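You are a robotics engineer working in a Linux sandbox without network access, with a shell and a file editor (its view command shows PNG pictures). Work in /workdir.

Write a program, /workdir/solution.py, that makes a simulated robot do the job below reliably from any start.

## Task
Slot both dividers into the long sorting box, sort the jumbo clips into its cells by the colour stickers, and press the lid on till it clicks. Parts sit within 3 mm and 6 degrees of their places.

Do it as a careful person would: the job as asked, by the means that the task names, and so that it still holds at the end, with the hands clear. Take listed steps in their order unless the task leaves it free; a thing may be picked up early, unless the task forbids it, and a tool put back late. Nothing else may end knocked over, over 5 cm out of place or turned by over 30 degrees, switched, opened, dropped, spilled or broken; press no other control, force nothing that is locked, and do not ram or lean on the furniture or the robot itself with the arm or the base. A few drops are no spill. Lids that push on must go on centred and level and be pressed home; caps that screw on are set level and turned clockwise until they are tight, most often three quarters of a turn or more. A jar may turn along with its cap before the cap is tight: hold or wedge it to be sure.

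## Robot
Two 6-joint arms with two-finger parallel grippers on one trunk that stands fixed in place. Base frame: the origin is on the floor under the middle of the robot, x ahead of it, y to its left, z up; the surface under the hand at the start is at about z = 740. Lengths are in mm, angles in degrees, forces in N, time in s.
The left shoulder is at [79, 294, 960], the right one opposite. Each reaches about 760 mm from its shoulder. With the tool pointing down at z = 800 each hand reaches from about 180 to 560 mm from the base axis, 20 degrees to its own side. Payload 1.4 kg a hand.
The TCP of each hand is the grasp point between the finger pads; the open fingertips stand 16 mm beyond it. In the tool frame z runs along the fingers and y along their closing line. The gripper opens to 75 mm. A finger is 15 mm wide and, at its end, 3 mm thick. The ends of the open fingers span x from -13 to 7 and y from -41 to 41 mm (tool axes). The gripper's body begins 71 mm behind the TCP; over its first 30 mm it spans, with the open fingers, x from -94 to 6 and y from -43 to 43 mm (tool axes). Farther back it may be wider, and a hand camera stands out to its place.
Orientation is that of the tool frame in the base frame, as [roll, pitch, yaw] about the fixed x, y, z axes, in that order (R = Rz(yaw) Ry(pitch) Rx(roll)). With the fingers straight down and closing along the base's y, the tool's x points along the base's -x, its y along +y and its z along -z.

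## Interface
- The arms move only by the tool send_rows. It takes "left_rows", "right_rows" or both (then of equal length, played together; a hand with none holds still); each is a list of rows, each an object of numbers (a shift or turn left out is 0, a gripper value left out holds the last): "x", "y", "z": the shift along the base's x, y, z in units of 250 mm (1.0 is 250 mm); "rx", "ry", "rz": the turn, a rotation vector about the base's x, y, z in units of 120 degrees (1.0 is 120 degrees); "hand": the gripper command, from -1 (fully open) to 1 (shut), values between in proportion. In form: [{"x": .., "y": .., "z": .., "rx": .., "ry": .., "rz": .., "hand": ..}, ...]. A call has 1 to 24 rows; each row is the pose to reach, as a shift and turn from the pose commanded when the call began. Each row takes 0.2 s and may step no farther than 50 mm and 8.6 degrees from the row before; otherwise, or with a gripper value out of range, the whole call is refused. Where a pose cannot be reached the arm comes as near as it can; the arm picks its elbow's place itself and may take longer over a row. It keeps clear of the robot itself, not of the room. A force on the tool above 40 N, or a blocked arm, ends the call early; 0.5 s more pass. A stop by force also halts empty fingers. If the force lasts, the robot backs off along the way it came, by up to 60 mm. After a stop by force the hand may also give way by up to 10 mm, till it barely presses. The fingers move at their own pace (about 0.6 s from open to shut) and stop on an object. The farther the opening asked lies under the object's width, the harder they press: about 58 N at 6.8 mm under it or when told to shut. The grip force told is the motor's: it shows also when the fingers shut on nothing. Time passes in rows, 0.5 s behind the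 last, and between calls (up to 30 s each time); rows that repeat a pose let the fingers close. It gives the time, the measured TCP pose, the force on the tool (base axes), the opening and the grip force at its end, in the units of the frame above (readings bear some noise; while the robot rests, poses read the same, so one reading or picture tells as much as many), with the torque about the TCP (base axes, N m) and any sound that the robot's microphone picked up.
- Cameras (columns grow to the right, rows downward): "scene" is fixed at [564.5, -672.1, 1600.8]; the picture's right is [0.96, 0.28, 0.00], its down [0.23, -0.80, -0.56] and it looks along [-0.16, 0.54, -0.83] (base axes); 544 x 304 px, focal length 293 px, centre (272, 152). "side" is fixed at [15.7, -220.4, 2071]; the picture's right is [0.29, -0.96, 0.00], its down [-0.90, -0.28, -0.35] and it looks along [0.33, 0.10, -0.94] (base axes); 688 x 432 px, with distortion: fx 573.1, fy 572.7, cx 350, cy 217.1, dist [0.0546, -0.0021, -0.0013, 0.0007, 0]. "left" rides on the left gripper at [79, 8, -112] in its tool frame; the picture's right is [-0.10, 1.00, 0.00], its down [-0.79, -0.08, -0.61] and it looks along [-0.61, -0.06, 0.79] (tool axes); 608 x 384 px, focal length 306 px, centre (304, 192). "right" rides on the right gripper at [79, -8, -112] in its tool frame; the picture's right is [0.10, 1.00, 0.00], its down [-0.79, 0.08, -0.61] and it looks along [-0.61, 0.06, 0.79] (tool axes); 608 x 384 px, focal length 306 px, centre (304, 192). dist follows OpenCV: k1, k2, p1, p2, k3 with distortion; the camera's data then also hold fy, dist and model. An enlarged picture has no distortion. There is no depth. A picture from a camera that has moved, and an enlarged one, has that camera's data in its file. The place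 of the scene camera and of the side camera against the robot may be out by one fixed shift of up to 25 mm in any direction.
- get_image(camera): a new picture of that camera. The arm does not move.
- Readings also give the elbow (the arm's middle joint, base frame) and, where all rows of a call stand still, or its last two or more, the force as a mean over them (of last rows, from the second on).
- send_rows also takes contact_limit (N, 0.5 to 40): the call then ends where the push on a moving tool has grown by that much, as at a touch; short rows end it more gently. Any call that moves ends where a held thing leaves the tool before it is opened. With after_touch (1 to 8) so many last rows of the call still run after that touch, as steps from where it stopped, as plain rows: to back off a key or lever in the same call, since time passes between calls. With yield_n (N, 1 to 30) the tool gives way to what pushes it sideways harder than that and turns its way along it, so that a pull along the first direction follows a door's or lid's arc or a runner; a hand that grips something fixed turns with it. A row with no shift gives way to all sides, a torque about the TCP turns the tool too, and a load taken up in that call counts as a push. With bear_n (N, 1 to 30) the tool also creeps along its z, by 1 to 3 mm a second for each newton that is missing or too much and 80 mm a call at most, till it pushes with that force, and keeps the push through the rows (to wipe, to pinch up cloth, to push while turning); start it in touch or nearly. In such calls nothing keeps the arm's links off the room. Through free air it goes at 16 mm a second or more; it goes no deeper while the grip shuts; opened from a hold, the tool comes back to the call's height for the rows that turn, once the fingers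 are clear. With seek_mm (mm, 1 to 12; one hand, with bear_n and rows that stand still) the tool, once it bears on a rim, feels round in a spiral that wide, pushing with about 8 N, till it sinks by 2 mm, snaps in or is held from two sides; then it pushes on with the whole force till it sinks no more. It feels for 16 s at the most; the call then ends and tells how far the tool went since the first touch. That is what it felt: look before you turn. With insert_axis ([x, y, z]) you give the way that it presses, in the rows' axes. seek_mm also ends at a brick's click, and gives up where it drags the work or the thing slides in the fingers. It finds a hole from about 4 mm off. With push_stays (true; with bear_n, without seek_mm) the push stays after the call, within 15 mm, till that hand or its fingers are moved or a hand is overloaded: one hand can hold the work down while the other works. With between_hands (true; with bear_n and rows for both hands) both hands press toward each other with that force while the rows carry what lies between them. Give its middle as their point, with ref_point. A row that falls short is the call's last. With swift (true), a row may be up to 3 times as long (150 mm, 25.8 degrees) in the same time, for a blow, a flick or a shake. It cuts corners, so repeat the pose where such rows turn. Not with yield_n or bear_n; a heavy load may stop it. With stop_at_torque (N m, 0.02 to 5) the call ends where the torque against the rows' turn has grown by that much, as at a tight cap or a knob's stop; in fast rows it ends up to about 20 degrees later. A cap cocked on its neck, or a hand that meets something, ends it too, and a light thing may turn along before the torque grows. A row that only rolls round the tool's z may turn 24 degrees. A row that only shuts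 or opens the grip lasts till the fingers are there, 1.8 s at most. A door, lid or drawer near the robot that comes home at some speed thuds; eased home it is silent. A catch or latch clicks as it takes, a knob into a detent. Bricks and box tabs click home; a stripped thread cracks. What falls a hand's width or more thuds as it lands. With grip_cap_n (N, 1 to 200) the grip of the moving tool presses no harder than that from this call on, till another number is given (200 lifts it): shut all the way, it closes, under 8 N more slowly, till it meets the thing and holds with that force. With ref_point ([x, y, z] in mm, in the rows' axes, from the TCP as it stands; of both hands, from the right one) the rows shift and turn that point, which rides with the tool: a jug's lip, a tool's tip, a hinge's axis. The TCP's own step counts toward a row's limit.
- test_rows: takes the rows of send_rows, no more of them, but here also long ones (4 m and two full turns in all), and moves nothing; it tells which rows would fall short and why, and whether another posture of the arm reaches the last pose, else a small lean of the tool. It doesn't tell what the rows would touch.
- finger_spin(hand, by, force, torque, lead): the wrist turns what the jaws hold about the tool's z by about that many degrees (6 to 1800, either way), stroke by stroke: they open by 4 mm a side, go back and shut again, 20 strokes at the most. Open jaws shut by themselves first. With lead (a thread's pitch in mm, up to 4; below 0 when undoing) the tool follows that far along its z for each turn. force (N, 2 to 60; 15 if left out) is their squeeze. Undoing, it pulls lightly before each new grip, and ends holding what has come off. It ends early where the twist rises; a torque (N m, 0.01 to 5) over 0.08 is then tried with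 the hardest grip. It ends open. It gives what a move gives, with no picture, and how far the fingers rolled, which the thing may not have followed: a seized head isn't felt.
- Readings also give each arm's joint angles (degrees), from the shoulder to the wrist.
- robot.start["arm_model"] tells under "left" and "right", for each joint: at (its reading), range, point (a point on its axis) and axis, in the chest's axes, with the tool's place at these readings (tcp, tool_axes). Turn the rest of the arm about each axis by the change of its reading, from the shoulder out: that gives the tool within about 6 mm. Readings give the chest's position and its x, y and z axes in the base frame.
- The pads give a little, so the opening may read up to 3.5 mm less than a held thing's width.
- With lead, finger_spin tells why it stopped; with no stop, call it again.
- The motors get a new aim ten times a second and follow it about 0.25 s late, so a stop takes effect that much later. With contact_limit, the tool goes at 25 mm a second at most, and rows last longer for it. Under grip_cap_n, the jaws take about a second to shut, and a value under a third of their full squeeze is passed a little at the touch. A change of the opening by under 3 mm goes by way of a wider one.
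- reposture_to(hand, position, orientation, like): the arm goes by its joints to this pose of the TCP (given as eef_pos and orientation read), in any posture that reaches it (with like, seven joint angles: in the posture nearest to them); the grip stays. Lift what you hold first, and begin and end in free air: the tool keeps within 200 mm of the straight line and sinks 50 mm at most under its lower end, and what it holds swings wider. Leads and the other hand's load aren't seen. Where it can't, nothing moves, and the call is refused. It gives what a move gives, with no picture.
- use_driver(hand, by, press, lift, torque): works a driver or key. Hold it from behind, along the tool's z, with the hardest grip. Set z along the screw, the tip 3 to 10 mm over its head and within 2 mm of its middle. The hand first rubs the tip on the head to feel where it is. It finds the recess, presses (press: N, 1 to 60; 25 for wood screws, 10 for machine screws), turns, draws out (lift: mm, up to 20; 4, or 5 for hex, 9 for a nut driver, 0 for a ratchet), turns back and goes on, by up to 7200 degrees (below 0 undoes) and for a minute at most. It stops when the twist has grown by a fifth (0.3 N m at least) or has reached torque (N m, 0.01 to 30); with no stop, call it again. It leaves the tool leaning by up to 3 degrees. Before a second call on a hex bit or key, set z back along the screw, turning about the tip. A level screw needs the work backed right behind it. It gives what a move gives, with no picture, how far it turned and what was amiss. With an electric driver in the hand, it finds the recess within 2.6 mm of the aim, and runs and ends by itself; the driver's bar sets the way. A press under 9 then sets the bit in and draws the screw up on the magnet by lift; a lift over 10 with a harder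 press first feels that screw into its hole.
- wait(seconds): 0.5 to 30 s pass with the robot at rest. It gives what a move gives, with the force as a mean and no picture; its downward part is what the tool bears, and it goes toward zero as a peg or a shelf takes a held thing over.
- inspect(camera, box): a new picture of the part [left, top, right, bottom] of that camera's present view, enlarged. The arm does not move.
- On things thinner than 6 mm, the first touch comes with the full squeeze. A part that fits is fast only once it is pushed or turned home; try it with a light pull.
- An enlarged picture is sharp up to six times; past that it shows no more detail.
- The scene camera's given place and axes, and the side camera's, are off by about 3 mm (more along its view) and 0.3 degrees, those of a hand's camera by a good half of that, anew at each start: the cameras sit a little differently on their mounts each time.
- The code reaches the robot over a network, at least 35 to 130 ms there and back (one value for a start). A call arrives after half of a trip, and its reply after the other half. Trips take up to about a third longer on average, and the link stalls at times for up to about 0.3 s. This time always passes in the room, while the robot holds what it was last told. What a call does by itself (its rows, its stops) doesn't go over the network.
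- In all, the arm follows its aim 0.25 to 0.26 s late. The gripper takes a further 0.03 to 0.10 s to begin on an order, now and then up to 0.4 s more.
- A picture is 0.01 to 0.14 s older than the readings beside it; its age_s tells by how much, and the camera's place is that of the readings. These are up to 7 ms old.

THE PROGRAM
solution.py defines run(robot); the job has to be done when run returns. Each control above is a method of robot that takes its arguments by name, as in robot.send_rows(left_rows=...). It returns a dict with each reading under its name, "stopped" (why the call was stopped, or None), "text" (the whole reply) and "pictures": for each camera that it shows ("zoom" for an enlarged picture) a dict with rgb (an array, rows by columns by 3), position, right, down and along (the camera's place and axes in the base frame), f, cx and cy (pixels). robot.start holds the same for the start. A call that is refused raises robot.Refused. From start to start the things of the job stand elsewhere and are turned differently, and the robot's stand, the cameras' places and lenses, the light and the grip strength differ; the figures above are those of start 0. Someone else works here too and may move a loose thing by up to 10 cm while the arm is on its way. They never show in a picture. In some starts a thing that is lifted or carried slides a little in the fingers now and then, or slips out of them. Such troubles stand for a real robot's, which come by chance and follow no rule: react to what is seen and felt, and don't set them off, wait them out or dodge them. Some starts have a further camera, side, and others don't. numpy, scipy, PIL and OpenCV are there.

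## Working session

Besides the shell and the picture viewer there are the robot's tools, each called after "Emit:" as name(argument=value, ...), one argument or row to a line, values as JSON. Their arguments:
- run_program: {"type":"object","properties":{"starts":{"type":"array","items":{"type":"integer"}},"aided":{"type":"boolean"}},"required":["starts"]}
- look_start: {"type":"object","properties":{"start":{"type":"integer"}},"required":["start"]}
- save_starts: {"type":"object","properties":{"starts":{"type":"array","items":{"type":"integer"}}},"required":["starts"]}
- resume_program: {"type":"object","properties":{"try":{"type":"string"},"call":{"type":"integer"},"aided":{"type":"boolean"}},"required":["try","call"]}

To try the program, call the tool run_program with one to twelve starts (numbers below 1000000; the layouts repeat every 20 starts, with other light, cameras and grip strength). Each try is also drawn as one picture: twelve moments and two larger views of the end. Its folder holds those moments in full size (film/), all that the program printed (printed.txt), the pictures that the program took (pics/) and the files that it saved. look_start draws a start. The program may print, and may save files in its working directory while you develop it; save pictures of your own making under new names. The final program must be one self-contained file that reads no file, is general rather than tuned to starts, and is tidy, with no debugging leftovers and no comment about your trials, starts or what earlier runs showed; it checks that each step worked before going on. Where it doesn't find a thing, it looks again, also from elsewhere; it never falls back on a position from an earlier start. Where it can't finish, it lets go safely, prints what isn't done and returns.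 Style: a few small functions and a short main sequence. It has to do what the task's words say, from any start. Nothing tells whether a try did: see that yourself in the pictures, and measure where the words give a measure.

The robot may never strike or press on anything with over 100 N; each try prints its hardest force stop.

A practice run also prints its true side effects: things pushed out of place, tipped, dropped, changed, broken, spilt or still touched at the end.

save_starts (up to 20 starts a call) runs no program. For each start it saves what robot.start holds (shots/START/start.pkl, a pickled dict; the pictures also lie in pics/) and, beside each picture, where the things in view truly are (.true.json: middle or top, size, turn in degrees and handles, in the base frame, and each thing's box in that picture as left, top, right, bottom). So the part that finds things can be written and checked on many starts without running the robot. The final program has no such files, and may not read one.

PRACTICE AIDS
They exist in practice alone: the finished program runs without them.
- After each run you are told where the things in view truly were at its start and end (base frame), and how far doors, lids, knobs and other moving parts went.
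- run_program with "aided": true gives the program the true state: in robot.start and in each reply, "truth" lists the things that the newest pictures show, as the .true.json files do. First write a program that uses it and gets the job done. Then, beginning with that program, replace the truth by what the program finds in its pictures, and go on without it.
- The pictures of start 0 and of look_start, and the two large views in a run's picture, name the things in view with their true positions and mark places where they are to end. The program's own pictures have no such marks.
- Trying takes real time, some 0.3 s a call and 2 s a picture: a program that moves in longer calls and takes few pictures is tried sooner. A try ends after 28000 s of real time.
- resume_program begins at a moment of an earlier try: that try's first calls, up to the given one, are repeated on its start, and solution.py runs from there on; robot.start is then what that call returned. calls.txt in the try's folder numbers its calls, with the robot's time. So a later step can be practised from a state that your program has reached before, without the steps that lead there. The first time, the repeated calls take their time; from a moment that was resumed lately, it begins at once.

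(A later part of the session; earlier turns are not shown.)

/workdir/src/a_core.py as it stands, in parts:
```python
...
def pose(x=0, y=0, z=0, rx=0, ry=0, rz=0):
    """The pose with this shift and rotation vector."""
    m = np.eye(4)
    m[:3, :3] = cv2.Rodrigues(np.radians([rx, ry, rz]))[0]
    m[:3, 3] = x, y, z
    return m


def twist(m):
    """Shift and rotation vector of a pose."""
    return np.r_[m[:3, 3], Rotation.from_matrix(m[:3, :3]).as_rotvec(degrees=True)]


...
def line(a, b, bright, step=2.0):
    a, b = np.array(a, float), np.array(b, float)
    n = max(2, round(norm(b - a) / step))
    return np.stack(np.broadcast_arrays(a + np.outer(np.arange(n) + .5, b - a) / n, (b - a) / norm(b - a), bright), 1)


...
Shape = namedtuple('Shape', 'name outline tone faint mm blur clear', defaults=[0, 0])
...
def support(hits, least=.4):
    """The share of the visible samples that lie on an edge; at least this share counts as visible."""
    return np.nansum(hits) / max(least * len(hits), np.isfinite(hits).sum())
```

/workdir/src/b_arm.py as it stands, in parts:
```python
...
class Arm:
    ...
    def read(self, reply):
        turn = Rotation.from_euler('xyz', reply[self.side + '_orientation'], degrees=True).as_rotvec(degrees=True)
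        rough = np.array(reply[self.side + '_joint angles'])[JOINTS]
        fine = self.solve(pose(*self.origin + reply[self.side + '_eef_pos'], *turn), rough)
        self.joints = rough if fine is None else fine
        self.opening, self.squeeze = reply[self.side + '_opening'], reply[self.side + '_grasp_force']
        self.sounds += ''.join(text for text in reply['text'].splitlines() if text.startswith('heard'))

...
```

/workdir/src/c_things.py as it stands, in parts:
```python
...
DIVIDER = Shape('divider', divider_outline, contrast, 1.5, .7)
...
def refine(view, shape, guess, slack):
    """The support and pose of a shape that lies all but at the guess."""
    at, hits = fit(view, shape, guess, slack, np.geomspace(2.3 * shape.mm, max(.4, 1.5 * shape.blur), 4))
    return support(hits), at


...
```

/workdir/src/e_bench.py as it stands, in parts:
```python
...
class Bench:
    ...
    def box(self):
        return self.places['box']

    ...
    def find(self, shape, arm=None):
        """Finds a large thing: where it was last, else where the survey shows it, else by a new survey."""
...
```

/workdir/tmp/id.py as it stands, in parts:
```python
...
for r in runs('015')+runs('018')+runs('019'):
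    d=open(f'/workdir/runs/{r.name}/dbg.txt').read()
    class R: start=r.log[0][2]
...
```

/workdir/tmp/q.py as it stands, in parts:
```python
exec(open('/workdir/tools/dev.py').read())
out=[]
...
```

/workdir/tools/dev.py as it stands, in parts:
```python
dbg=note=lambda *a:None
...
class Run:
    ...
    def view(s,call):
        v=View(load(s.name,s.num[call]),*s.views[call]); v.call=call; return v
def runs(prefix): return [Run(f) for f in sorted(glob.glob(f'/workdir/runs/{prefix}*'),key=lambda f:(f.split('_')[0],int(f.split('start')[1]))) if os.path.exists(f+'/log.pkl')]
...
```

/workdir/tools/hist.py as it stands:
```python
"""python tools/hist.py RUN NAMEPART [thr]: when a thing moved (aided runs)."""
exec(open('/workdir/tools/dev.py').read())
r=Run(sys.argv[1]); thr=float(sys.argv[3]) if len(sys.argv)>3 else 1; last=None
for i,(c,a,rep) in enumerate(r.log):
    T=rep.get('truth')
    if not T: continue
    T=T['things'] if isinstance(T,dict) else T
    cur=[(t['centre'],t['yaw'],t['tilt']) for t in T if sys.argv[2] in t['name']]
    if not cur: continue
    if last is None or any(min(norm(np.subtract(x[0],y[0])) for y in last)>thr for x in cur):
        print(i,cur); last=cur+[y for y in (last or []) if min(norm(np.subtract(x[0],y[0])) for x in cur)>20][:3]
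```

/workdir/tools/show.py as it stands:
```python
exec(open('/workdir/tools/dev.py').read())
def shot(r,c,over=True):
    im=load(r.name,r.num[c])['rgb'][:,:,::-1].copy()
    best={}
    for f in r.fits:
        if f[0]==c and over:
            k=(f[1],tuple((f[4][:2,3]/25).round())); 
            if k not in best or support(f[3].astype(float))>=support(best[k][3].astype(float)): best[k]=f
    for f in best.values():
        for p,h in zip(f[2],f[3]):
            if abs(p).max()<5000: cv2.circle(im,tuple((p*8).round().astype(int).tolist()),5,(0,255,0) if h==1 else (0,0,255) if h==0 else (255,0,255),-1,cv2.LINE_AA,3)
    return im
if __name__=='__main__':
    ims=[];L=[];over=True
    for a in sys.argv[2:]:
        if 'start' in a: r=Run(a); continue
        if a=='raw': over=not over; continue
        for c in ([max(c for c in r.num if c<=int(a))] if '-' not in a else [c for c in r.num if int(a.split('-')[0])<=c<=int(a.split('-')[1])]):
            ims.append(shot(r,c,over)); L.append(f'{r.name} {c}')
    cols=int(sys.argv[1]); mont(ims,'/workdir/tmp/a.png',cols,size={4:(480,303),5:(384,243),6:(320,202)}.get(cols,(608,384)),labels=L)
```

View /workdir/tmp/a.png

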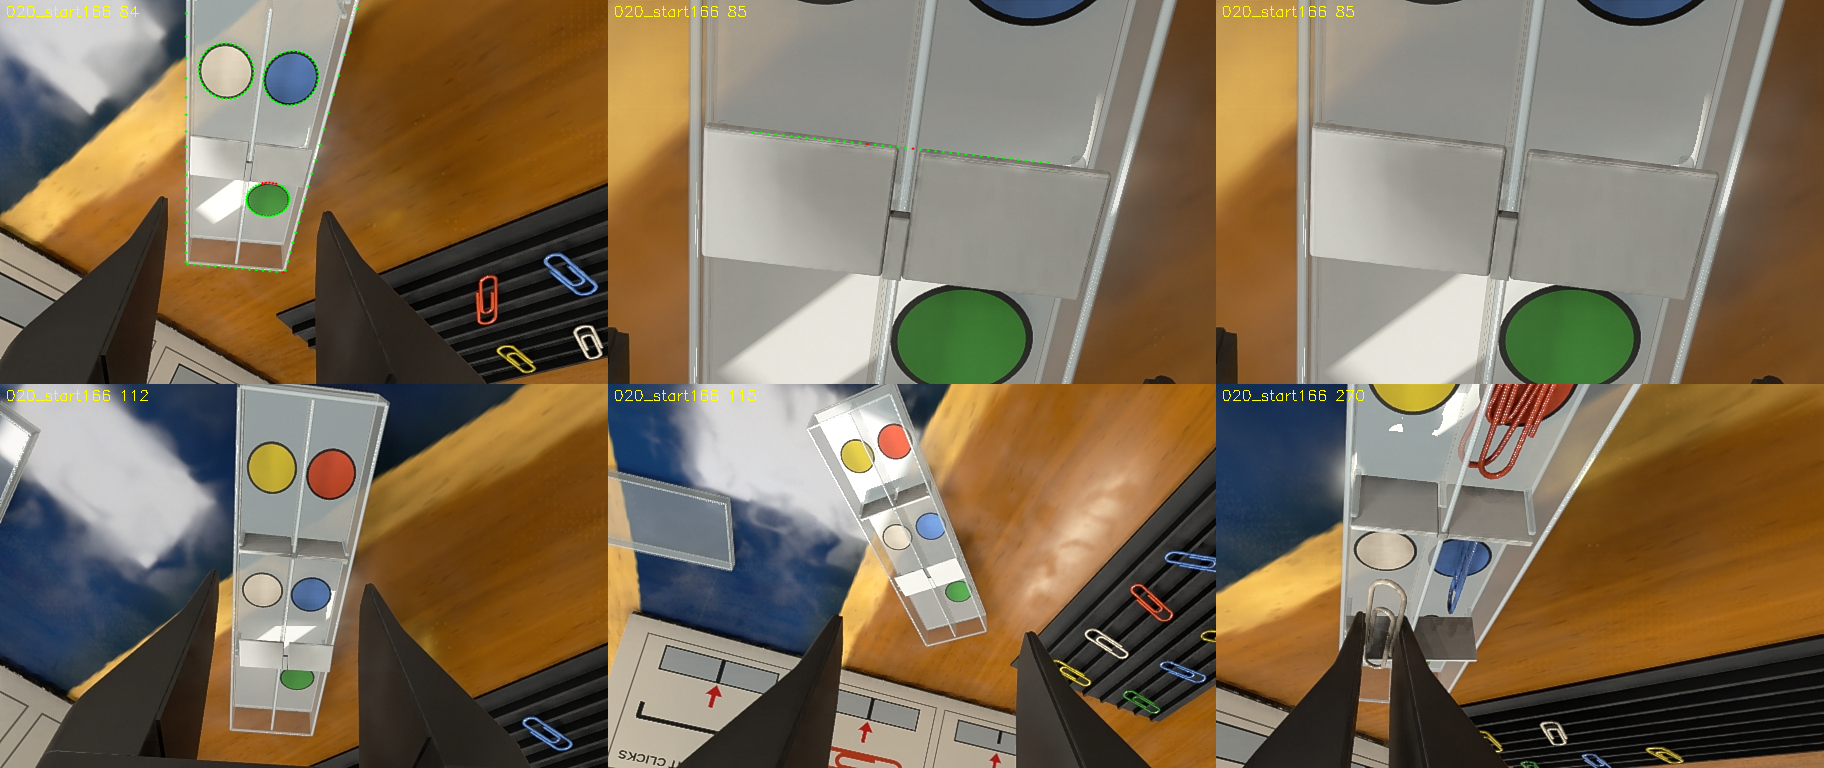

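```bash
cd /workdir && cat > tmp/div.py <<'E'
exec(open('tools/dev.py').read())
import re
for r in runs('018')+runs('019')+runs('020'):
    d=open(f'runs/{r.name}/dbg.txt').read().split('\n')
    held=None; box=None
    for k,l in enumerate(d):
        nums=lambda l:[float(x) for x in re.findall(r'-?\d+\.\d*',l[l.find(']'):])]
        if 'see divider' in l and 'FEET' not in d[k+1]: held=nums(l); hc=int(l[1:l.find(']')])
        if 'see box' in l: box=nums(l)
        if 'see standing' in l: st=nums(l)
        if 'FEET' in l:
            i=int(l[1:l.find(']')]); T=r.log[i][2]['truth']; T=T['things'] if isinstance(T,dict) else T
            t=max([t for t in T if 'divider' in t['name']],key=lambda t:t['centre'][2]); f=nums(l)
            print(r.name[2:],hc,i,'held',held[:4],held[5],'feet %.1f true %.1f err %.1f'%((f[2]+f[5])/2,t['centre'][2]-9-741.3,(f[2]+f[5])/2-(t['centre'][2]-9-741.3)),'boxz %.1f stand %.1f'%(box[-1]-741.3,st[-1]-764))
E
python tmp/div.py
```

```text
8_start120 67 83 held [0.93, -0.37, -0.26, 2.28] -1.19 feet 15.5 true 16.7 err -1.2 boxz 0.3 stand -1.8
8_start120 85 101 held [0.93, -0.47, 0.25, 0.75] -0.29 feet 12.6 true 12.7 err -0.1 boxz 0.5 stand -1.8
8_start120 121 133 held [0.91, -0.58, 0.13, 1.83] -1.93 feet 11.5 true 11.7 err -0.2 boxz 0.0 stand -2.1
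8_start122 69 87 held [0.93, -0.28, -0.14, 1.56] 0.59 feet 11.9 true 11.7 err 0.2 boxz 0.2 stand -1.1
8_start122 107 117 held [1.0, -1.08, -0.16, 1.32] -1.19 feet 10.8 true 10.7 err 0.1 boxz -0.3 stand -0.9
8_start123 68 76 held [0.96, -0.18, -0.22, 1.38] 0.06 feet 12.3 true 12.7 err -0.4 boxz -0.2 stand -3.2
8_start123 96 104 held [0.96, 0.19, -0.16, 0.27] 0.15 feet 11.2 true 11.7 err -0.5 boxz 0.0 stand -3.0
8_start124 67 77 held [0.91, -0.49, -0.1, 1.54] -1.05 feet 11.4 true 11.7 err -0.3 boxz 0.1 stand -2.0
8_start124 95 107 held [0.94, 1.07, -0.06, 2.55] -0.51 feet 12.3 true 11.7 err 0.6 boxz -0.4 stand -0.2
8_start126 68 76 held [0.97, 0.85, -0.34, 2.1] -1.13 feet 13.4 true 12.7 err 0.7 boxz 2.2 stand 0.7
8_start126 94 102 held [0.94, -0.83, -0.02, 2.64] -0.68 feet 13.2 true 12.7 err 0.5 boxz 2.7 stand 1.2
8_start135 70 96 held [0.87, -0.15, 0.08, 3.0] 0.61 feet 12.5 true 12.7 err -0.2 boxz 1.1 stand -0.8
8_start135 114 132 held [0.96, 0.04, -0.04, 2.72] 0.91 feet 13.1 true 12.7 err 0.4 boxz 0.8 stand -0.9
8_start136 67 81 held [1.0, -0.28, -0.32, 2.08] -1.07 feet 11.3 true 10.7 err 0.6 boxz 0.9 stand -0.6
8_start136 99 111 held [0.95, 0.15, -0.26, 2.83] -1.05 feet 11.8 true 11.7 err 0.1 boxz -0.0 stand -0.8
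8_start137 69 81 held [0.94, 0.07, -0.12, 0.66] -4.02 feet 12.0 true 13.7 err -1.7 boxz -1.0 stand -0.9
8_start137 103 113 held [0.94, -1.46, -0.02, 0.8] 0.19 feet 11.6 true 10.7 err 0.9 boxz -1.1 stand -0.9
9_start141 69 89 held [0.92, -0.31, -0.19, 2.36] -1.2 feet 11.3 true 11.7 err -0.4 boxz 0.3 stand -1.0
9_start142 71 85 held [0.98, -1.61, 0.01, 2.04] 0.19 feet 11.3 true 10.7 err 0.6 boxz -0.3 stand -1.1
9_start142 103 111 held [0.92, -0.94, -0.16, 1.12] -0.46 feet 17.4 true 16.7 err 0.7 boxz -1.4 stand -0.8
9_start142 113 121 held [0.99, -0.01, -0.0, 0.01] -0.01 feet 11.0 true 10.7 err 0.3 boxz -0.6 stand -0.8
9_start143 68 76 held [0.96, -0.4, -0.44, 0.51] -1.45 feet 12.2 true 12.7 err -0.5 boxz -0.7 stand -3.5
9_start143 94 102 held [0.89, -1.54, 0.13, 2.13] -1.34 feet 11.3 true 10.7 err 0.6 boxz -1.1 stand -3.4
9_start146 68 82 held [0.78, 3.74, -0.36, -0.11] 1.35 feet 14.0 true 16.7 err -2.7 boxz 0.8 stand -0.8
9_start146 116 130 held [0.94, 0.3, -0.22, 2.34] -0.25 feet 11.3 true 13.7 err -2.4 boxz 1.4 stand 0.5
9_start151 68 78 held [0.97, -2.15, -0.19, -1.78] -3.34 feet 10.8 true 12.7 err -1.9 boxz 1.0 stand 0.3
9_start151 99 107 held [0.98, 0.97, -0.23, 1.09] -1.67 feet 10.3 true 10.7 err -0.4 boxz -1.0 stand -2.8
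9_start154 70 80 held [0.99, -0.35, 0.11, 1.96] -3.44 feet 12.8 true 13.7 err -0.9 boxz 1.0 stand -0.8
9_start154 99 105 held [0.92, -0.94, -0.17, 2.48] -1.7 feet 11.6 true 10.7 err 0.9 boxz -0.4 stand -1.0
9_start155 68 88 held [0.94, 0.74, -0.11, 1.87] -1.28 feet 11.2 true 11.7 err -0.5 boxz 0.7 stand -1.9
9_start155 106 126 held [0.97, 0.71, -0.12, 2.71] -1.93 feet 12.6 true 12.7 err -0.1 boxz 0.3 stand -1.4
9_start156 68 88 held [0.87, 1.19, -0.0, 1.45] -0.38 feet 13.4 true 13.7 err -0.3 boxz 0.2 stand -0.6
9_start156 106 114 held [0.97, -0.76, 0.0, -1.22] -0.37 feet 11.2 true 10.7 err 0.5 boxz 0.3 stand -0.7
0_start161 69 83 held [0.96, -1.77, -0.19, 1.45] -1.09 feet 17.3 true 16.7 err 0.6 boxz -1.3 stand -0.9
0_start161 85 93 held [0.89, 0.43, 0.02, -0.69] 0.18 feet 9.9 true 9.7 err 0.2 boxz -0.9 stand -0.9
0_start161 111 121 held [0.96, -1.92, -0.25, 2.67] -0.89 feet 17.4 true 16.7 err 0.7 boxz -1.4 stand -1.0
0_start161 123 141 held [0.98, -0.02, -0.0, 0.0] -0.04 feet 11.0 true 10.7 err 0.3 boxz -1.3 stand -1.0
0_start161 143 149 held [0.95, 0.0, 0.03, 0.0] 0.02 feet 12.6 true 11.7 err 0.9 boxz -1.1 stand -1.0
0_start161 151 173 held [1.0, -0.09, 0.02, 0.11] -0.3 feet 17.3 true 16.7 err 0.6 boxz -1.6 stand -1.0
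0_start161 178 200 held [0.93, -1.48, -0.06, 1.99] -1.0 feet 14.5 true 14.7 err -0.2 boxz -1.1 stand -1.0
0_start161 202 216 held [0.96, -0.46, -0.16, 0.74] 0.08 feet 10.8 true 10.7 err 0.1 boxz -1.0 stand -1.0
0_start162 70 90 held [0.97, -0.54, -0.17, 1.51] -1.29 feet 9.4 true 10.7 err -1.3 boxz 0.9 stand -1.0
0_start162 108 116 held [0.99, -0.69, -0.1, 1.81] -1.86 feet 10.5 true 9.7 err 0.8 boxz -0.4 stand -0.6
0_start164 69 79 held [0.95, -0.15, 0.01, 2.1] 0.72 feet 10.8 true 10.7 err 0.1 boxz -0.5 stand -2.1
0_start164 97 109 held [0.95, 0.1, -0.04, 2.76] -2.54 feet 11.3 true 11.7 err -0.4 boxz -0.2 stand -0.6
0_start165 69 81 held [0.93, -1.72, 0.05, 1.54] -1.14 feet 9.9 true 9.7 err 0.2 boxz -0.5 stand -1.0
0_start165 101 113 held [0.86, -0.6, 0.06, 1.97] -1.39 feet 10.4 true 10.7 err -0.3 boxz -0.5 stand -1.0
0_start166 68 80 held [0.85, 5.22, 1.54, -1.44] 1.9 feet 10.6 true 15.7 err -5.1 boxz 2.1 stand 0.5
0_start166 100 108 held [0.81, -1.1, -0.42, 2.37] -1.05 feet 10.9 true 10.7 err 0.2 boxz 2.2 stand 1.4
0_start169 68 82 held [0.98, 0.29, 0.0, 1.75] 0.55 feet 10.4 true 9.7 err 0.7 boxz -0.1 stand -2.7
0_start169 102 114 held [0.94, 0.26, -0.06, 1.82] -0.43 feet 10.4 true 9.7 err 0.7 boxz -0.1 stand -1.5
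0_start171 69 85 held [0.92, 0.76, 0.08, 2.12] -1.15 feet 10.7 true 10.7 err -0.0 boxz -1.4 stand -2.8
0_start171 105 119 held [0.99, -0.29, -0.12, 1.48] -1.64 feet 9.6 true 9.7 err -0.1 boxz -0.2 stand -2.6
0_start175 68 90 held [0.94, 0.03, 0.06, 2.5] 0.17 feet 12.3 true 11.7 err 0.6 boxz 0.3 stand -1.4
0_start175 92 110 held [0.91, -0.5, -0.36, 0.74] -0.23 feet 11.5 true 10.7 err 0.8 boxz 0.5 stand -1.4
0_start175 128 146 held [0.96, -0.26, -0.22, 2.21] -1.89 feet 17.3 true 16.7 err 0.6 boxz -0.0 stand -1.4
0_start175 148 156 held [0.96, -0.37, 0.17, 0.39] -0.2 feet 11.9 true 10.7 err 1.2 boxz 0.2 stand -1.4
0_start178 67 79 held [0.91, -0.92, 0.08, 3.02] -1.26 feet 10.5 true 11.7 err -1.2 boxz 1.4 stand -1.9
0_start178 100 110 held [0.97, -0.33, 0.11, 2.95] -1.56 feet 11.5 true 11.7 err -0.2 boxz 0.8 stand -2.0
0_start179 69 81 held [0.95, -0.05, -0.25, 2.57] -1.48 feet 11.5 true 10.7 err 0.8 boxz -2.6 stand -3.0
0_start179 103 117 held [0.97, 0.05, 0.17, 2.43] -1.16 feet 11.5 true 11.7 err -0.2 boxz -1.6 stand -2.2
```

```bash
cd /workdir && rm -f tmp/a.png; python tools/show.py 3 020_start166 68 100 019_start146 68 raw 020_start166 68 100 019_start146 68
```

```text
(no output)
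```

View /workdir/tmp/a.png

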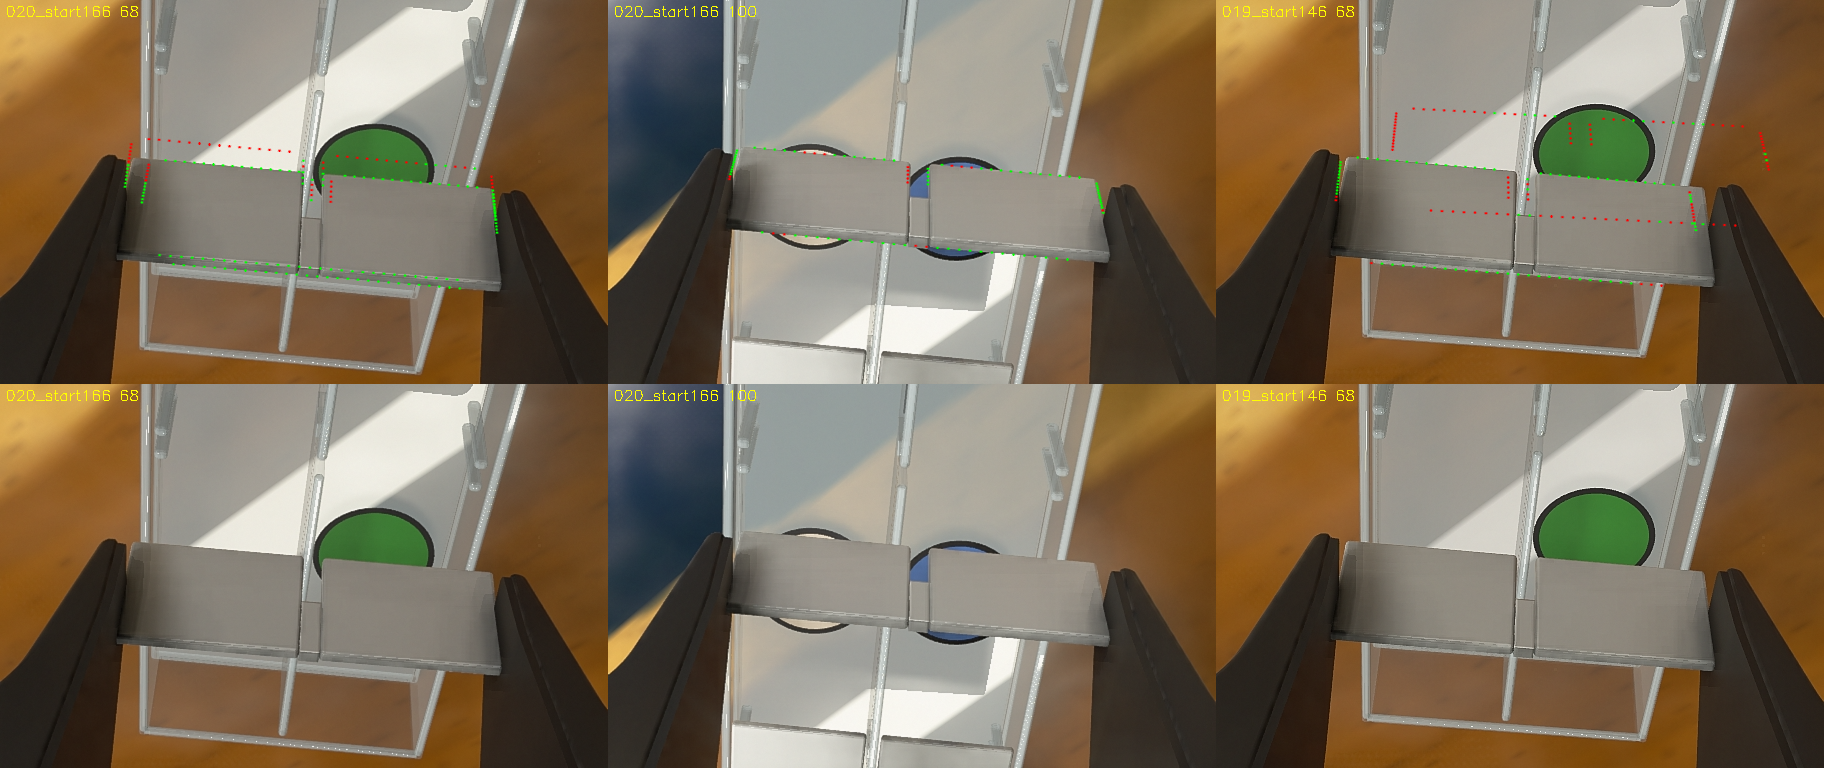

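```bash
cd /workdir && cat > tmp/div2.py <<'E'
exec(open('tools/dev.py').read())
import re
for r in runs('018')+runs('019')+runs('020'):
    d=open(f'runs/{r.name}/dbg.txt').read().split('\n'); fresh=False
    for k,l in enumerate(d):
        nums=lambda l:[float(x) for x in re.findall(r'-?\d+\.\d*',l[l.find(']'):])]
        if 'took 4' in l: fresh=True
        if 'see divider' in l and fresh:
            fresh=False; c=int(l[1:l.find(']')]); n=nums(l); v=r.view(c)
            F=[f for f in r.fits if f[0]==c and f[1]=='divider']; at=max(F,key=lambda f:support(f[3].astype(float)))[4]
            guess=at@inv(pose(*n[1:7]))
            res=sorted([refine(v,DIVIDER,guess@pose(x,0,z),(3,.15,3,1,8,1)) for x in(-4,-2,0,2,4) for z in(-1,2,5)],key=first,reverse=True)
            t=[twist(inv(guess)@a) for s,a in res]
            alt=next(((s,tt[[0,2]]) for (s,a),tt in zip(res,t) if norm(tt[:3]-t[0][:3])>1),None)
            print(r.name[8:],c,'old %.2f'%n[0],np.array(n[1:4]),'new %.2f'%res[0][0],t[0],'alt',alt and '%.2f'%alt[0],alt and alt[1])
E
python tmp/div2.py
```

```text
t120 67 old 0.93 [-0.37 -0.26  2.28] new 0.93 [-1.02 -0.02  3.25 -0.46 -1.55 -0.14] alt 0.93 [-0.09  1.87]
t120 121 old 0.91 [-0.58  0.13  1.83] new 0.95 [-0.52  0.04  1.74 -0.7  -1.91 -0.08] alt 0.89 [-1.25  2.83]
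t122 69 old 0.93 [-0.28 -0.14  1.56] new 0.95 [-1.74 -0.03  1.21 -0.54 -4.76 -0.57] alt 0.93 [-0.3   1.58]
t122 107 old 1.00 [-1.08 -0.16  1.32] new 1.00 [-1.1  -0.05  1.36  0.11 -1.2  -0.12] alt 0.73 [-0.21 -2.32]
t123 68 old 0.96 [-0.18 -0.22  1.38] new 0.98 [-0.12 -0.09  1.29 -0.56  0.11 -0.06] alt 0.83 [-1.18  2.89]
t123 96 old 0.96 [ 0.19 -0.16  0.27] new 0.96 [ 0.18 -0.1   0.28 -0.57  0.14 -0.16] alt 0.88 [-0.71  1.63]
t124 67 old 0.91 [-0.49 -0.1   1.54] new 0.93 [-0.5  -0.05  1.56 -0.   -1.06  0.06] alt 0.80 [-2.64  4.77]
t124 95 old 0.94 [ 1.07 -0.06  2.55] new 0.93 [ 1.05 -0.02  2.57  0.38 -0.52  0.11] alt 0.83 [2.81 3.58]
t126 68 old 0.97 [ 0.85 -0.34  2.1 ] new 0.97 [ 0.75 -0.01  2.19  0.31 -1.19  0.06] alt 0.95 [2.06 2.77]
t126 94 old 0.94 [-0.83 -0.02  2.64] new 0.97 [-2.01  0.04  2.22  0.31 -5.22 -0.29] alt 0.94 [-0.85  2.67]
t135 70 old 0.87 [-0.15  0.08  3.  ] new 0.91 [-0.35  0.04  3.3  -0.57  0.5   0.22] alt 0.68 [-0.3   1.75]
t135 114 old 0.96 [ 0.04 -0.04  2.72] new 0.97 [ 0.68  0.01  2.06 -0.34  1.29  0.1 ] alt 0.89 [2.77 3.06]
t136 67 old 1.00 [-0.28 -0.32  2.08] new 1.00 [-0.32 -0.05  2.16  0.25 -1.07 -0.01] alt 0.98 [-1.18  1.22]
t136 99 old 0.95 [ 0.15 -0.26  2.83] new 0.95 [ 0.04 -0.01  2.99  0.2  -1.1  -0.17] alt 0.71 [-0.18  1.1 ]
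t137 69 old 0.94 [ 0.07 -0.12  0.66] new 0.95 [ 0.09 -0.01  0.62  0.4  -4.01  0.27] alt 0.95 [0.94 1.95]
t137 103 old 0.94 [-1.46 -0.02  0.8 ] new 0.95 [-1.45 -0.02  0.77 -0.22  0.2  -0.3 ] alt 0.86 [-2.27  2.77]
t141 69 old 0.92 [-0.31 -0.19  2.36] new 0.95 [ 0.17  0.01  1.66 -0.33 -0.96  0.11] alt 0.85 [-1.17  3.61]
t142 71 old 0.98 [-1.61  0.01  2.04] new 0.98 [-1.63 -0.01  2.07 -0.27  0.18 -0.2 ] alt 0.60 [-1.26 -0.84]
t142 103 old 0.92 [-0.94 -0.16  1.12] new 0.92 [-0.96 -0.07  1.15 -0.   -0.47  0.06] alt 0.77 [-1.1  -0.57]
t143 68 old 0.96 [-0.4  -0.44  0.51] new 0.92 [-0.3  -0.03  0.36 -0.37 -1.41  0.1 ] alt 0.88 [-0.86  1.22]
t143 94 old 0.89 [-1.54  0.13  2.13] new 0.89 [-1.51  0.04  2.08  0.13 -1.33  0.3 ] alt 0.72 [-1.07 -0.73]
t146 68 old 0.78 [ 3.74 -0.36 -0.11] new 0.97 [-1.16 -0.03  2.79  0.23 -6.72 -0.  ] alt 0.92 [0.31 3.39]
t146 116 old 0.94 [ 0.3  -0.22  2.34] new 0.95 [ 0.25 -0.06  2.42 -0.27 -0.28 -0.42] alt 0.92 [0.96 1.35]
t151 68 old 0.97 [-2.15 -0.19 -1.78] new 0.98 [-2.61 -0.07 -1.09 -0.58 -3.6   0.28] alt 0.75 [1.7  0.57]
t151 99 old 0.98 [ 0.97 -0.23  1.09] new 0.98 [ 1.03 -0.01  1.   -0.5  -1.63 -0.36] alt 0.82 [-0.75  3.6 ]
t154 70 old 0.99 [-0.35  0.11  1.96] new 1.00 [-0.17 -0.01  1.69 -0.13 -3.36 -0.33] alt 0.68 [ 0.02 -0.88]
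t154 99 old 0.92 [-0.94 -0.17  2.48] new 0.93 [-0.93 -0.08  2.47 -0.64 -1.69  0.26] alt 0.74 [0.13 0.99]
t155 68 old 0.94 [ 0.74 -0.11  1.87] new 0.95 [ 0.93 -0.02  1.59 -0.01 -1.18 -0.09] alt 0.93 [0.32 2.49]
t155 106 old 0.97 [ 0.71 -0.12  2.71] new 0.98 [ 0.27 -0.01  3.15 -0.32 -2.16 -0.21] alt 0.98 [-0.3   2.21]
t156 68 old 0.87 [ 1.19 -0.    1.45] new 0.95 [ 0.53 -0.08  2.4  -0.21 -0.68  0.05] alt 0.87 [1.18 1.46]
t156 106 old 0.97 [-0.76  0.   -1.22] new 0.97 [-0.77 -0.   -1.21 -0.08 -0.38  0.03] alt 0.71 [-0.75 -3.85]
t161 69 old 0.96 [-1.77 -0.19  1.45] new 0.96 [-1.81 -0.08  1.51 -0.22 -1.15 -0.24] alt 0.77 [-2.13 -0.58]
t161 111 old 0.96 [-1.92 -0.25  2.67] new 0.98 [-1.96 -0.05  2.73 -0.21 -0.93  0.03] alt 0.73 [-1.11  1.49]
t162 70 old 0.97 [-0.54 -0.17  1.51] new 0.97 [-0.59 -0.06  1.58 -0.21 -1.33  0.22] alt 0.67 [1.34 2.48]
t162 108 old 0.99 [-0.69 -0.1   1.81] new 0.99 [-0.7  -0.05  1.83 -0.26 -1.87 -0.11] alt 0.73 [0.32 2.38]
t164 69 old 0.95 [-0.15  0.01  2.1 ] new 0.96 [-0.18 -0.    2.14 -0.47  0.71  0.05] alt 0.87 [-1.17  3.6 ]
t164 97 old 0.95 [ 0.1  -0.04  2.76] new 0.95 [ 0.1   0.01  2.76  0.1  -2.54  0.35] alt 0.94 [-0.54  3.69]
t165 69 old 0.93 [-1.72  0.05  1.54] new 0.93 [-1.73  0.01  1.55 -0.51 -1.15 -0.1 ] alt 0.87 [-2.77  0.68]
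t165 101 old 0.86 [-0.6   0.06  1.97] new 0.87 [-0.75 -0.05  2.2  -0.35 -1.48  0.04] alt 0.73 [0.58 2.33]
t166 68 old 0.85 [ 5.22  1.54 -1.44] new 0.94 [-1.75  0.05  4.16  0.38 -5.54  0.27] alt 0.92 [0.89 5.23]
t166 100 old 0.81 [-1.1  -0.42  2.37] new 0.86 [-0.95 -0.07  2.16 -0.11 -0.96 -0.4 ] alt 0.75 [-2.56  4.56]
t169 68 old 0.98 [0.29 0.   1.75] new 0.99 [ 0.31 -0.03  1.73 -0.45  0.58  0.36] alt 0.76 [-0.08 -0.23]
t169 102 old 0.94 [ 0.26 -0.06  1.82] new 0.94 [ 0.24 -0.01  1.84  0.19 -0.44  0.28] alt 0.75 [ 0.04 -0.43]
t171 69 old 0.92 [0.76 0.08 2.12] new 0.96 [ 0.98  0.01  1.81 -0.55 -1.05 -0.12] alt 0.85 [0.23 2.89]
t171 105 old 0.99 [-0.29 -0.12  1.48] new 0.99 [-0.29 -0.06  1.48 -0.47 -1.64 -0.35] alt 0.86 [-1.11  2.69]
t175 68 old 0.94 [0.03 0.06 2.5 ] new 0.94 [ 0.05  0.01  2.47 -0.52  0.18 -0.12] alt 0.77 [1.97 2.56]
t175 128 old 0.96 [-0.26 -0.22  2.21] new 0.98 [-0.23 -0.1   2.18 -0.57 -1.87 -0.24] alt 0.91 [0.5  1.42]
t178 67 old 0.91 [-0.92  0.08  3.02] new 0.91 [-0.93  0.05  3.03 -0.1  -1.27 -0.08] alt 0.88 [-1.61  4.01]
t178 100 old 0.97 [-0.33  0.11  2.95] new 0.97 [-0.29  0.02  2.93 -0.11 -1.5  -0.04] alt 0.82 [-0.74  1.09]
t179 69 old 0.95 [-0.05 -0.25  2.57] new 0.96 [ 0.11 -0.08  2.33 -0.79 -1.4  -0.15] alt 0.89 [0.68 1.48]
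t179 103 old 0.97 [0.05 0.17 2.43] new 0.98 [ 0.23  0.04  2.15 -0.61 -1.08 -0.21] alt 0.85 [-0.89  3.82]
```

```bash
cd /workdir && for s in 020_start161 020_start175 019_start142 018_start120; do echo $s; grep -v "see " runs/$s/dbg.txt | grep -B1 FEET | grep -v '^--' | cut -c1-90 | paste - - ; done; echo; for f in runs/020*/dbg.txt; do grep -v "see " $f | grep -B1 FEET | grep -v '^--' | paste - - | python3 -c "
import sys,re
o=[]
for l in sys.stdin:
    n=[float(x) for x in re.findall(r'-?\d+\.\d*',l)]; o.append('(%.1f %.1f)'%((n[6]+n[9]-n[0]-n[3])/2,n[7]-n[1]))
print('$f'[14:17],*o)"; done
```

```text
020_start161
[80] miss [-0.45  0.39 21.57 -0.41  0.39 21.69]	[83] FEET [ 1.61 -0.56 17.45  1.61 -0.56 17.24]
[90] miss [-0.2  -0.54 20.68 -0.05 -0.54 20.87]	[93] FEET [ 0.39  0.19  9.79 -0.01  0.19  9.96]
[118] miss [-0.33  0.29 24.6  -0.37  0.29 24.52]	[121] FEET [ 1.52 -0.22 17.47  1.54 -0.22 17.39]
[138] miss [-0.04  0.19 23.72 -0.16  0.19 23.6 ]	[141] FEET [ 3.26  0.33 11.07  3.09  0.33 10.87]
[146] miss [ 0.49 -0.07 22.12  0.45 -0.07 21.94]	[149] FEET [-0.03  0.38 12.67 -0.22  0.38 12.54]
[170] miss [ 0.06  0.09 20.7   0.17  0.09 20.75]	[173] FEET [ 1.2  -0.07 17.29  1.26 -0.07 17.4 ]
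[197] miss [-0.26 -0.54 17.9  -0.33 -0.54 17.93]	[200] FEET [ 0.1   0.38 14.46  0.25  0.38 14.48]
[213] miss [ 0.11  0.07 19.13  0.02  0.07 19.22]	[216] FEET [-0.58  0.12 10.75 -0.52  0.12 10.91]
020_start175
[87] miss [ 0.07 -0.33 20.83  0.01 -0.33 20.86]	[90] FEET [-0.71  0.   12.45 -0.81  0.   12.16]
[107] miss [-0.01 -0.03 22.39 -0.02 -0.03 22.54]	[110] FEET [-0.99 -0.39 11.64 -1.12 -0.39 11.45]
[143] miss [-0.11  0.68 19.75 -0.05  0.68 19.68]	[146] FEET [ 1.57 -0.11 17.23  1.48 -0.11 17.32]
[153] miss [ 0.07 -0.05 21.14  0.22 -0.05 21.16]	[156] FEET [-0.72 -0.22 11.99 -0.62 -0.22 11.81]
019_start142
[82] miss [-0.31  0.27 21.86 -0.28  0.27 21.97]	[85] FEET [-0.3  -0.15 11.24 -0.35 -0.15 11.35]
[108] miss [ 0.28  0.36 21.4   0.04  0.36 21.45]	[111] FEET [ 1.02 -0.4  17.33  1.21 -0.4  17.47]
[118] miss [-0.05  0.16 21.48 -0.2   0.16 21.48]	[121] FEET [-0.4   0.04 10.96 -0.24  0.04 10.96]
018_start120
[80] miss [-0.19  0.4  22.17 -0.15  0.4  22.28]	[83] FEET [-1.32 -0.02 15.48 -1.3  -0.02 15.51]
[98] miss [-0.63  0.17 21.18 -0.66  0.17 21.25]	[101] FEET [ 0.09  0.12 12.59  0.04  0.12 12.58]
[130] miss [-0.55  0.15 21.04 -0.51  0.15 21.03]	[133] FEET [-0.26 -0.35 11.48 -0.19 -0.35 11.46]

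161 (2.0 -1.0) (0.3 0.7) (1.9 -0.5) (3.3 0.1) (-0.6 0.5) (1.1 -0.2) (0.5 0.9) (-0.6 0.0)
162 (-0.1 -0.2) (-0.5 -0.0)
164 (0.3 0.8) (-0.5 0.2)
165 (-0.1 -0.2) (0.4 -0.5)
166 (0.7 1.7) (-0.9 0.6)
169 (0.0 -0.3) (0.4 -0.2)
171 (-0.3 0.5) (-0.3 0.4)
175 (-0.8 0.3) (-1.0 -0.4) (1.6 -0.8) (-0.8 -0.2)
178 (-0.1 0.7) (-0.2 -0.7)
179 (-0.4 0.3) (0.3 0.2)
```

```bash
cd /workdir && python tools/hist.py 020_start161 "sorting box" 1.5| head -12;  sed -n '/^\[529\]/,/^\[577\]/p' runs/020_start161/dbg.txt | cut -c1-150 | grep -v "see clip 0.[0-5]"; rm -f tmp/a.png; python tools/show.py 3 020_start161 543 545 560 568 570 574 
```

```text
0 [([510.0, -255.0, 750.0], 34.0, 0)]
139 [([508.0, -255.0, 750.0], 33.0, 0)]
147 [([506.0, -255.0, 750.0], 33.0, 0)]
217 [([506.0, -253.0, 750.0], 32.0, 0)]
358 [([504.0, -252.0, 750.0], 34.0, 0)]
573 [([505.0, -241.0, 750.0], 23.0, 0)]
575 [([507.0, -241.0, 780.0], 23.0, 0)]
576 [([377.0, -242.0, 909.0], 8.0, 1)]
578 [([381.0, -240.0, 912.0], 32.0, 14)]
580 [([374.0, -248.0, 911.0], 7.0, 1)]
582 [([361.0, -210.0, 907.0], 38.0, 12)]
584 [([374.0, -247.0, 909.0], 7.0, 1)]
[529] took 9.90 20.90
[532] see box 0.70 [-0.67 -2.11 -0.32  0.29 -0.31 -0.14] 740.98
[533] see clip 0.79 [-5.05 -0.23 -0.56  0.27  2.65 -0.48] 794.55
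[534] see box 0.68 [-0.03 -0.02 -0.28  0.3  -0.28 -0.01] 741.02
[536] see box 0.54 [-1.03  1.47 -0.29  0.02  0.28  0.08] 741.01
[536] miss [ 0.97 -0.14  3.24]
[542] see box 0.64 [ 1.9   0.18 -0.43  0.56 -0.31  0.04] 740.87
[543] perched 0.46 19.66
[545] find box 0.77 [ 502.13 -249.57  739.95    0.34    0.23   33.28]
[560] see clip 0.80 [-13.11 -12.    -1.06   0.02   0.11  -5.79] 746.94
[560] tint [0.02 0.72]
[560] hint 0.58 3 [ 561.35 -229.05]
[568] see clip 0.79 [-3.84  0.51 -6.9   0.08  0.23  0.72] 743.10
[568] tint [0.02 0.73]
[568] CLIP 3 3 right [  0. -20.] [ 565.06 -227.94  743.1 ]
[570] see clip 0.76 [-0.97 -2.3  -2.47  0.04  0.2  -0.5 ] 740.63
[570] tint [0.01 0.73]
[570] CLIP 3 3 right [ 0. -7.] [ 564.97 -225.45  740.63]
[572] see clip 0.71 [-0.91 -0.82  1.41  0.03 -0.05 -2.93] 742.04
[574] see clip 0.65 [ 3.74 -2.22 -1.17  0.02  0.11 -8.05] 740.87
[574] TROUBLE the clip is not where it was
[577] find box 0.34 [ 541.96 -219.92  725.53    2.55    5.14   98.91]
```

View /workdir/tmp/a.png

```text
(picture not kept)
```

```bash
cd /workdir; cat > tmp/press.py <<'E'
exec(open('tools/dev.py').read())
for r in runs('019')+runs('020'):
    s=[i for i,l in enumerate(r.log) if 'heard: snap' in l[2]['text']]
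    if not s: continue
    o=[]
    for i in range(s[0]-3,s[0]+3):
        c,a,rep=r.log[i]
        if c!='send_rows': continue
        side='left' if 'left_rows' in a else 'right'
        o.append('%s%.0f:%.0fN'%('*' if i in s else '',a[side+'_rows'][-1]['z']*250,norm(rep[side+'_wrist_force'])))
    print(r.name,len(s),*o, rep[side+'_eef_pos'])
TOP=Shape('top',lambda eye: line((.75,-20,0),(.75,20,0),(1,0,0),1),contrast,1.5,.7)
for r in runs('020'):
    for f in r.fits:
        if f[1]=='foot':
            v=r.view(f[0]); s,at=refine(v,TOP,f[4],(1,.01,.01,.01,.01,1)); print(r.name,f[0],'%.2f top %.2f'%(support(f[3].astype(float)),s),twist(inv(f[4])@at)[[0,5]],(inv(f[4])@v.camera)[:3,3].round())
E
python tmp/press.py
```

```text
Traceback (most recent call last):
  File "/workdir/tmp/press.py", line 11, in <module>
    print(r.name,len(s),*o, rep[side+'_eef_pos'])
                            ~~~^^^^^^^^^^^^^^^^^
KeyError: 'right_eef_pos'
```

```bash
cd /workdir && sed -i "s/, rep\[side+'_eef_pos'\])/, r.log[s[0]][2][side+'_eef_pos'])/" tmp/press.py; python tmp/press.py
```

```text
019_start143 1 -14:4N *0:1N 46:3N [253.9, -90.1, 772.2]
019_start154 1 -20:5N -30:12N *-7:16N -4:18N 75:3N [443.0, -156.9, 776.6]
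019_start156 1 -20:3N -32:12N *-7:15N -4:16N 77:3N [457.0, -139.5, 777.0]
020_start162 1 -20:1N *-33:31N -7:38N -4:6N [269.9, -131.2, 779.9]
020_start164 1 -20:4N *-32:11N -7:16N -4:19N [440.4, -114.7, 778.3]
020_start165 1 -20:2N *-33:16N -7:20N -4:24N [425.7, -191.5, 779.6]
020_start169 1 -19:2N -34:13N *-7:16N -4:18N 76:2N [400.0, -46.1, 780.0]
020_start171 1 -17:1N *-37:12N -7:17N -4:19N [448.0, -120.1, 780.9]
020_start175 1 -36:12N -7:14N *-7:18N -4:19N 87:5N [521.0, -157.6, 778.6]
020_start178 1 -28:3N -34:13N *-7:15N -4:17N 77:2N [479.0, -133.3, 777.0]
020_start179 1 -20:3N *-33:16N -7:24N -4:29N [331.3, -101.9, 781.6]
020_start161 98 0.97 top 1.00 [-0.33  0.18] [-82.  -4. 161.]
020_start161 221 0.95 top 1.00 [-1.04  0.22] [-80.  -6. 161.]
020_start162 95 0.95 top 1.00 [-0.44  0.19] [-80.  -6. 162.]
020_start162 121 0.93 top 1.00 [-0.41  0.27] [-80.  -5. 162.]
020_start164 84 0.95 top 1.00 [-0.3   0.36] [-85.  -4. 165.]
020_start164 114 0.95 top 0.95 [-0.72  0.05] [-85.  -4. 164.]
020_start165 86 0.97 top 0.93 [-0.21  0.  ] [-81.  -2. 162.]
020_start165 118 0.95 top 1.00 [-0.24  0.06] [-81.  -3. 161.]
020_start166 85 0.95 top 0.03 [ 0.18 -0.  ] [-99. -10. 142.]
020_start166 113 0.95 top 0.97 [-0.14 -0.11] [-77.  -9. 153.]
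020_start169 87 0.97 top 1.00 [-0.41  0.2 ] [-75.   1. 154.]
020_start169 119 0.97 top 0.97 [-0.61 -0.01] [-75.  -9. 154.]
020_start171 90 0.97 top 1.00 [-0.24  0.03] [-77.  -7. 157.]
020_start171 124 0.95 top 1.00 [-0.18  0.01] [-77.  -3. 155.]
020_start175 115 0.97 top 0.97 [-0.2  -0.01] [-80.  -3. 160.]
020_start175 161 0.95 top 0.95 [-1.   -0.02] [-101.   -1.  142.]
020_start178 84 0.93 top 1.00 [-0.36 -0.01] [-82.  -8. 158.]
020_start178 115 1.00 top 1.00 [-0.36  0.05] [-79.  -1. 157.]
020_start179 86 0.95 top 0.97 [-0.23 -0.04] [-81.  -7. 161.]
020_start179 122 0.95 top 1.00 [-0.23 -0.01] [-79.  -6. 161.]
```

```bash
cd /workdir && grep -h STOPPED runs/01[5-9]*/dbg.txt runs/020*/dbg.txt | sed 's/^\[[0-9]*\] //; s/[0-9]\+/N/g' | cut -c1-130 | sort | uniq -c; grep -l "left the\|leaves\|slip" runs/*/dbg.txt; ls runs/020_start161 | head -20; grep -h "SOUND" runs/01[5-9]*/dbg.txt runs/020*/dbg.txt | sed 's/^\[[0-9]*\] //' | sort | uniq -c; grep -H "no hold" runs/01[89]*/dbg.txt runs/020*/dbg.txt | cut -c1-90 | head -30
```

```text
      1 STOPPED stopped in row N (left hand): the force on the tool passed its limit at N N (the readings are from after the stop); the co
      1 STOPPED stopped in row N (left hand): the held thing left the tool; the commanded pose is now the measured one
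      1 STOPPED stopped in row N (right hand): the arm was blocked (arm near the robot's body); the commanded pose is now the measured one
      3 STOPPED stopped in row N (right hand): the force on the tool passed its limit at N N (the readings are from after the stop); the c
      2 STOPPED stopped in row N (right hand): the held thing left the tool; the commanded pose is now the measured one
runs/013_start16/dbg.txt
runs/015_start100/dbg.txt
runs/015_start103/dbg.txt
runs/015_start108/dbg.txt
calls.txt
dbg.txt
film
film.png
log.pkl
pics
printed.txt
solution.py
     15 SOUND heard: snap
      1 SOUND heard: thud
runs/019_start142/dbg.txt:[478] TROUBLE the right hand has no hold
runs/019_start155/dbg.txt:[415] TROUBLE the left hand has no hold
runs/019_start155/dbg.txt:[462] TROUBLE the left hand has no hold
runs/020_start166/dbg.txt:[671] TROUBLE put_on the right hand has no hold
```

```bash
cd /workdir && cat > tmp/moved.py <<'E'
exec(open('tools/dev.py').read())
# things that jumped while both hands were far
for r in runs('015')+runs('018')+runs('019')+runs('020'):
    last={}; o=[]
    for i,(c,a,rep) in enumerate(r.log):
        T=rep.get('truth'); T=T['things'] if isinstance(T,dict) else T
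        names=[t['name'] for t in T or []]
        for t in T or []:
            n=t['name']
            if 'clip' in n.split()[-1] or 'divider' == n.split()[-1] or names.count(n)>1: continue
            if n in last and norm(np.subtract(t['centre'],last[n]))>15 and t['centre'][2]<757 and last[n][2]<757: o.append((i,n[-14:],np.subtract(t['centre'],last[n])[:2]))
            last[n]=t['centre']
    if o: print(r.name,o[:4])
E
python tmp/moved.py
```

```text
015_start104 [(568, 'long box lid', array([  1., -53.]))]
018_start137 [(65, 'slotted block', array([23., 32.]))]
019_start142 [(394, 'ed sorting mat', array([22., -1.]))]
019_start143 [(380, 'ed sorting mat', array([23., -1.]))]
019_start146 [(241, 'ed sorting mat', array([ 28., -54.]))]
020_start162 [(409, 'ed sorting mat', array([22., -1.])), (411, 'ed sorting mat', array([23., -1.]))]
020_start166 [(438, 'ed sorting mat', array([-16.,   2.])), (440, 'ed sorting mat', array([-21.,   2.]))]
020_start178 [(463, 'ng sorting box', array([-12.,  19.]))]
```

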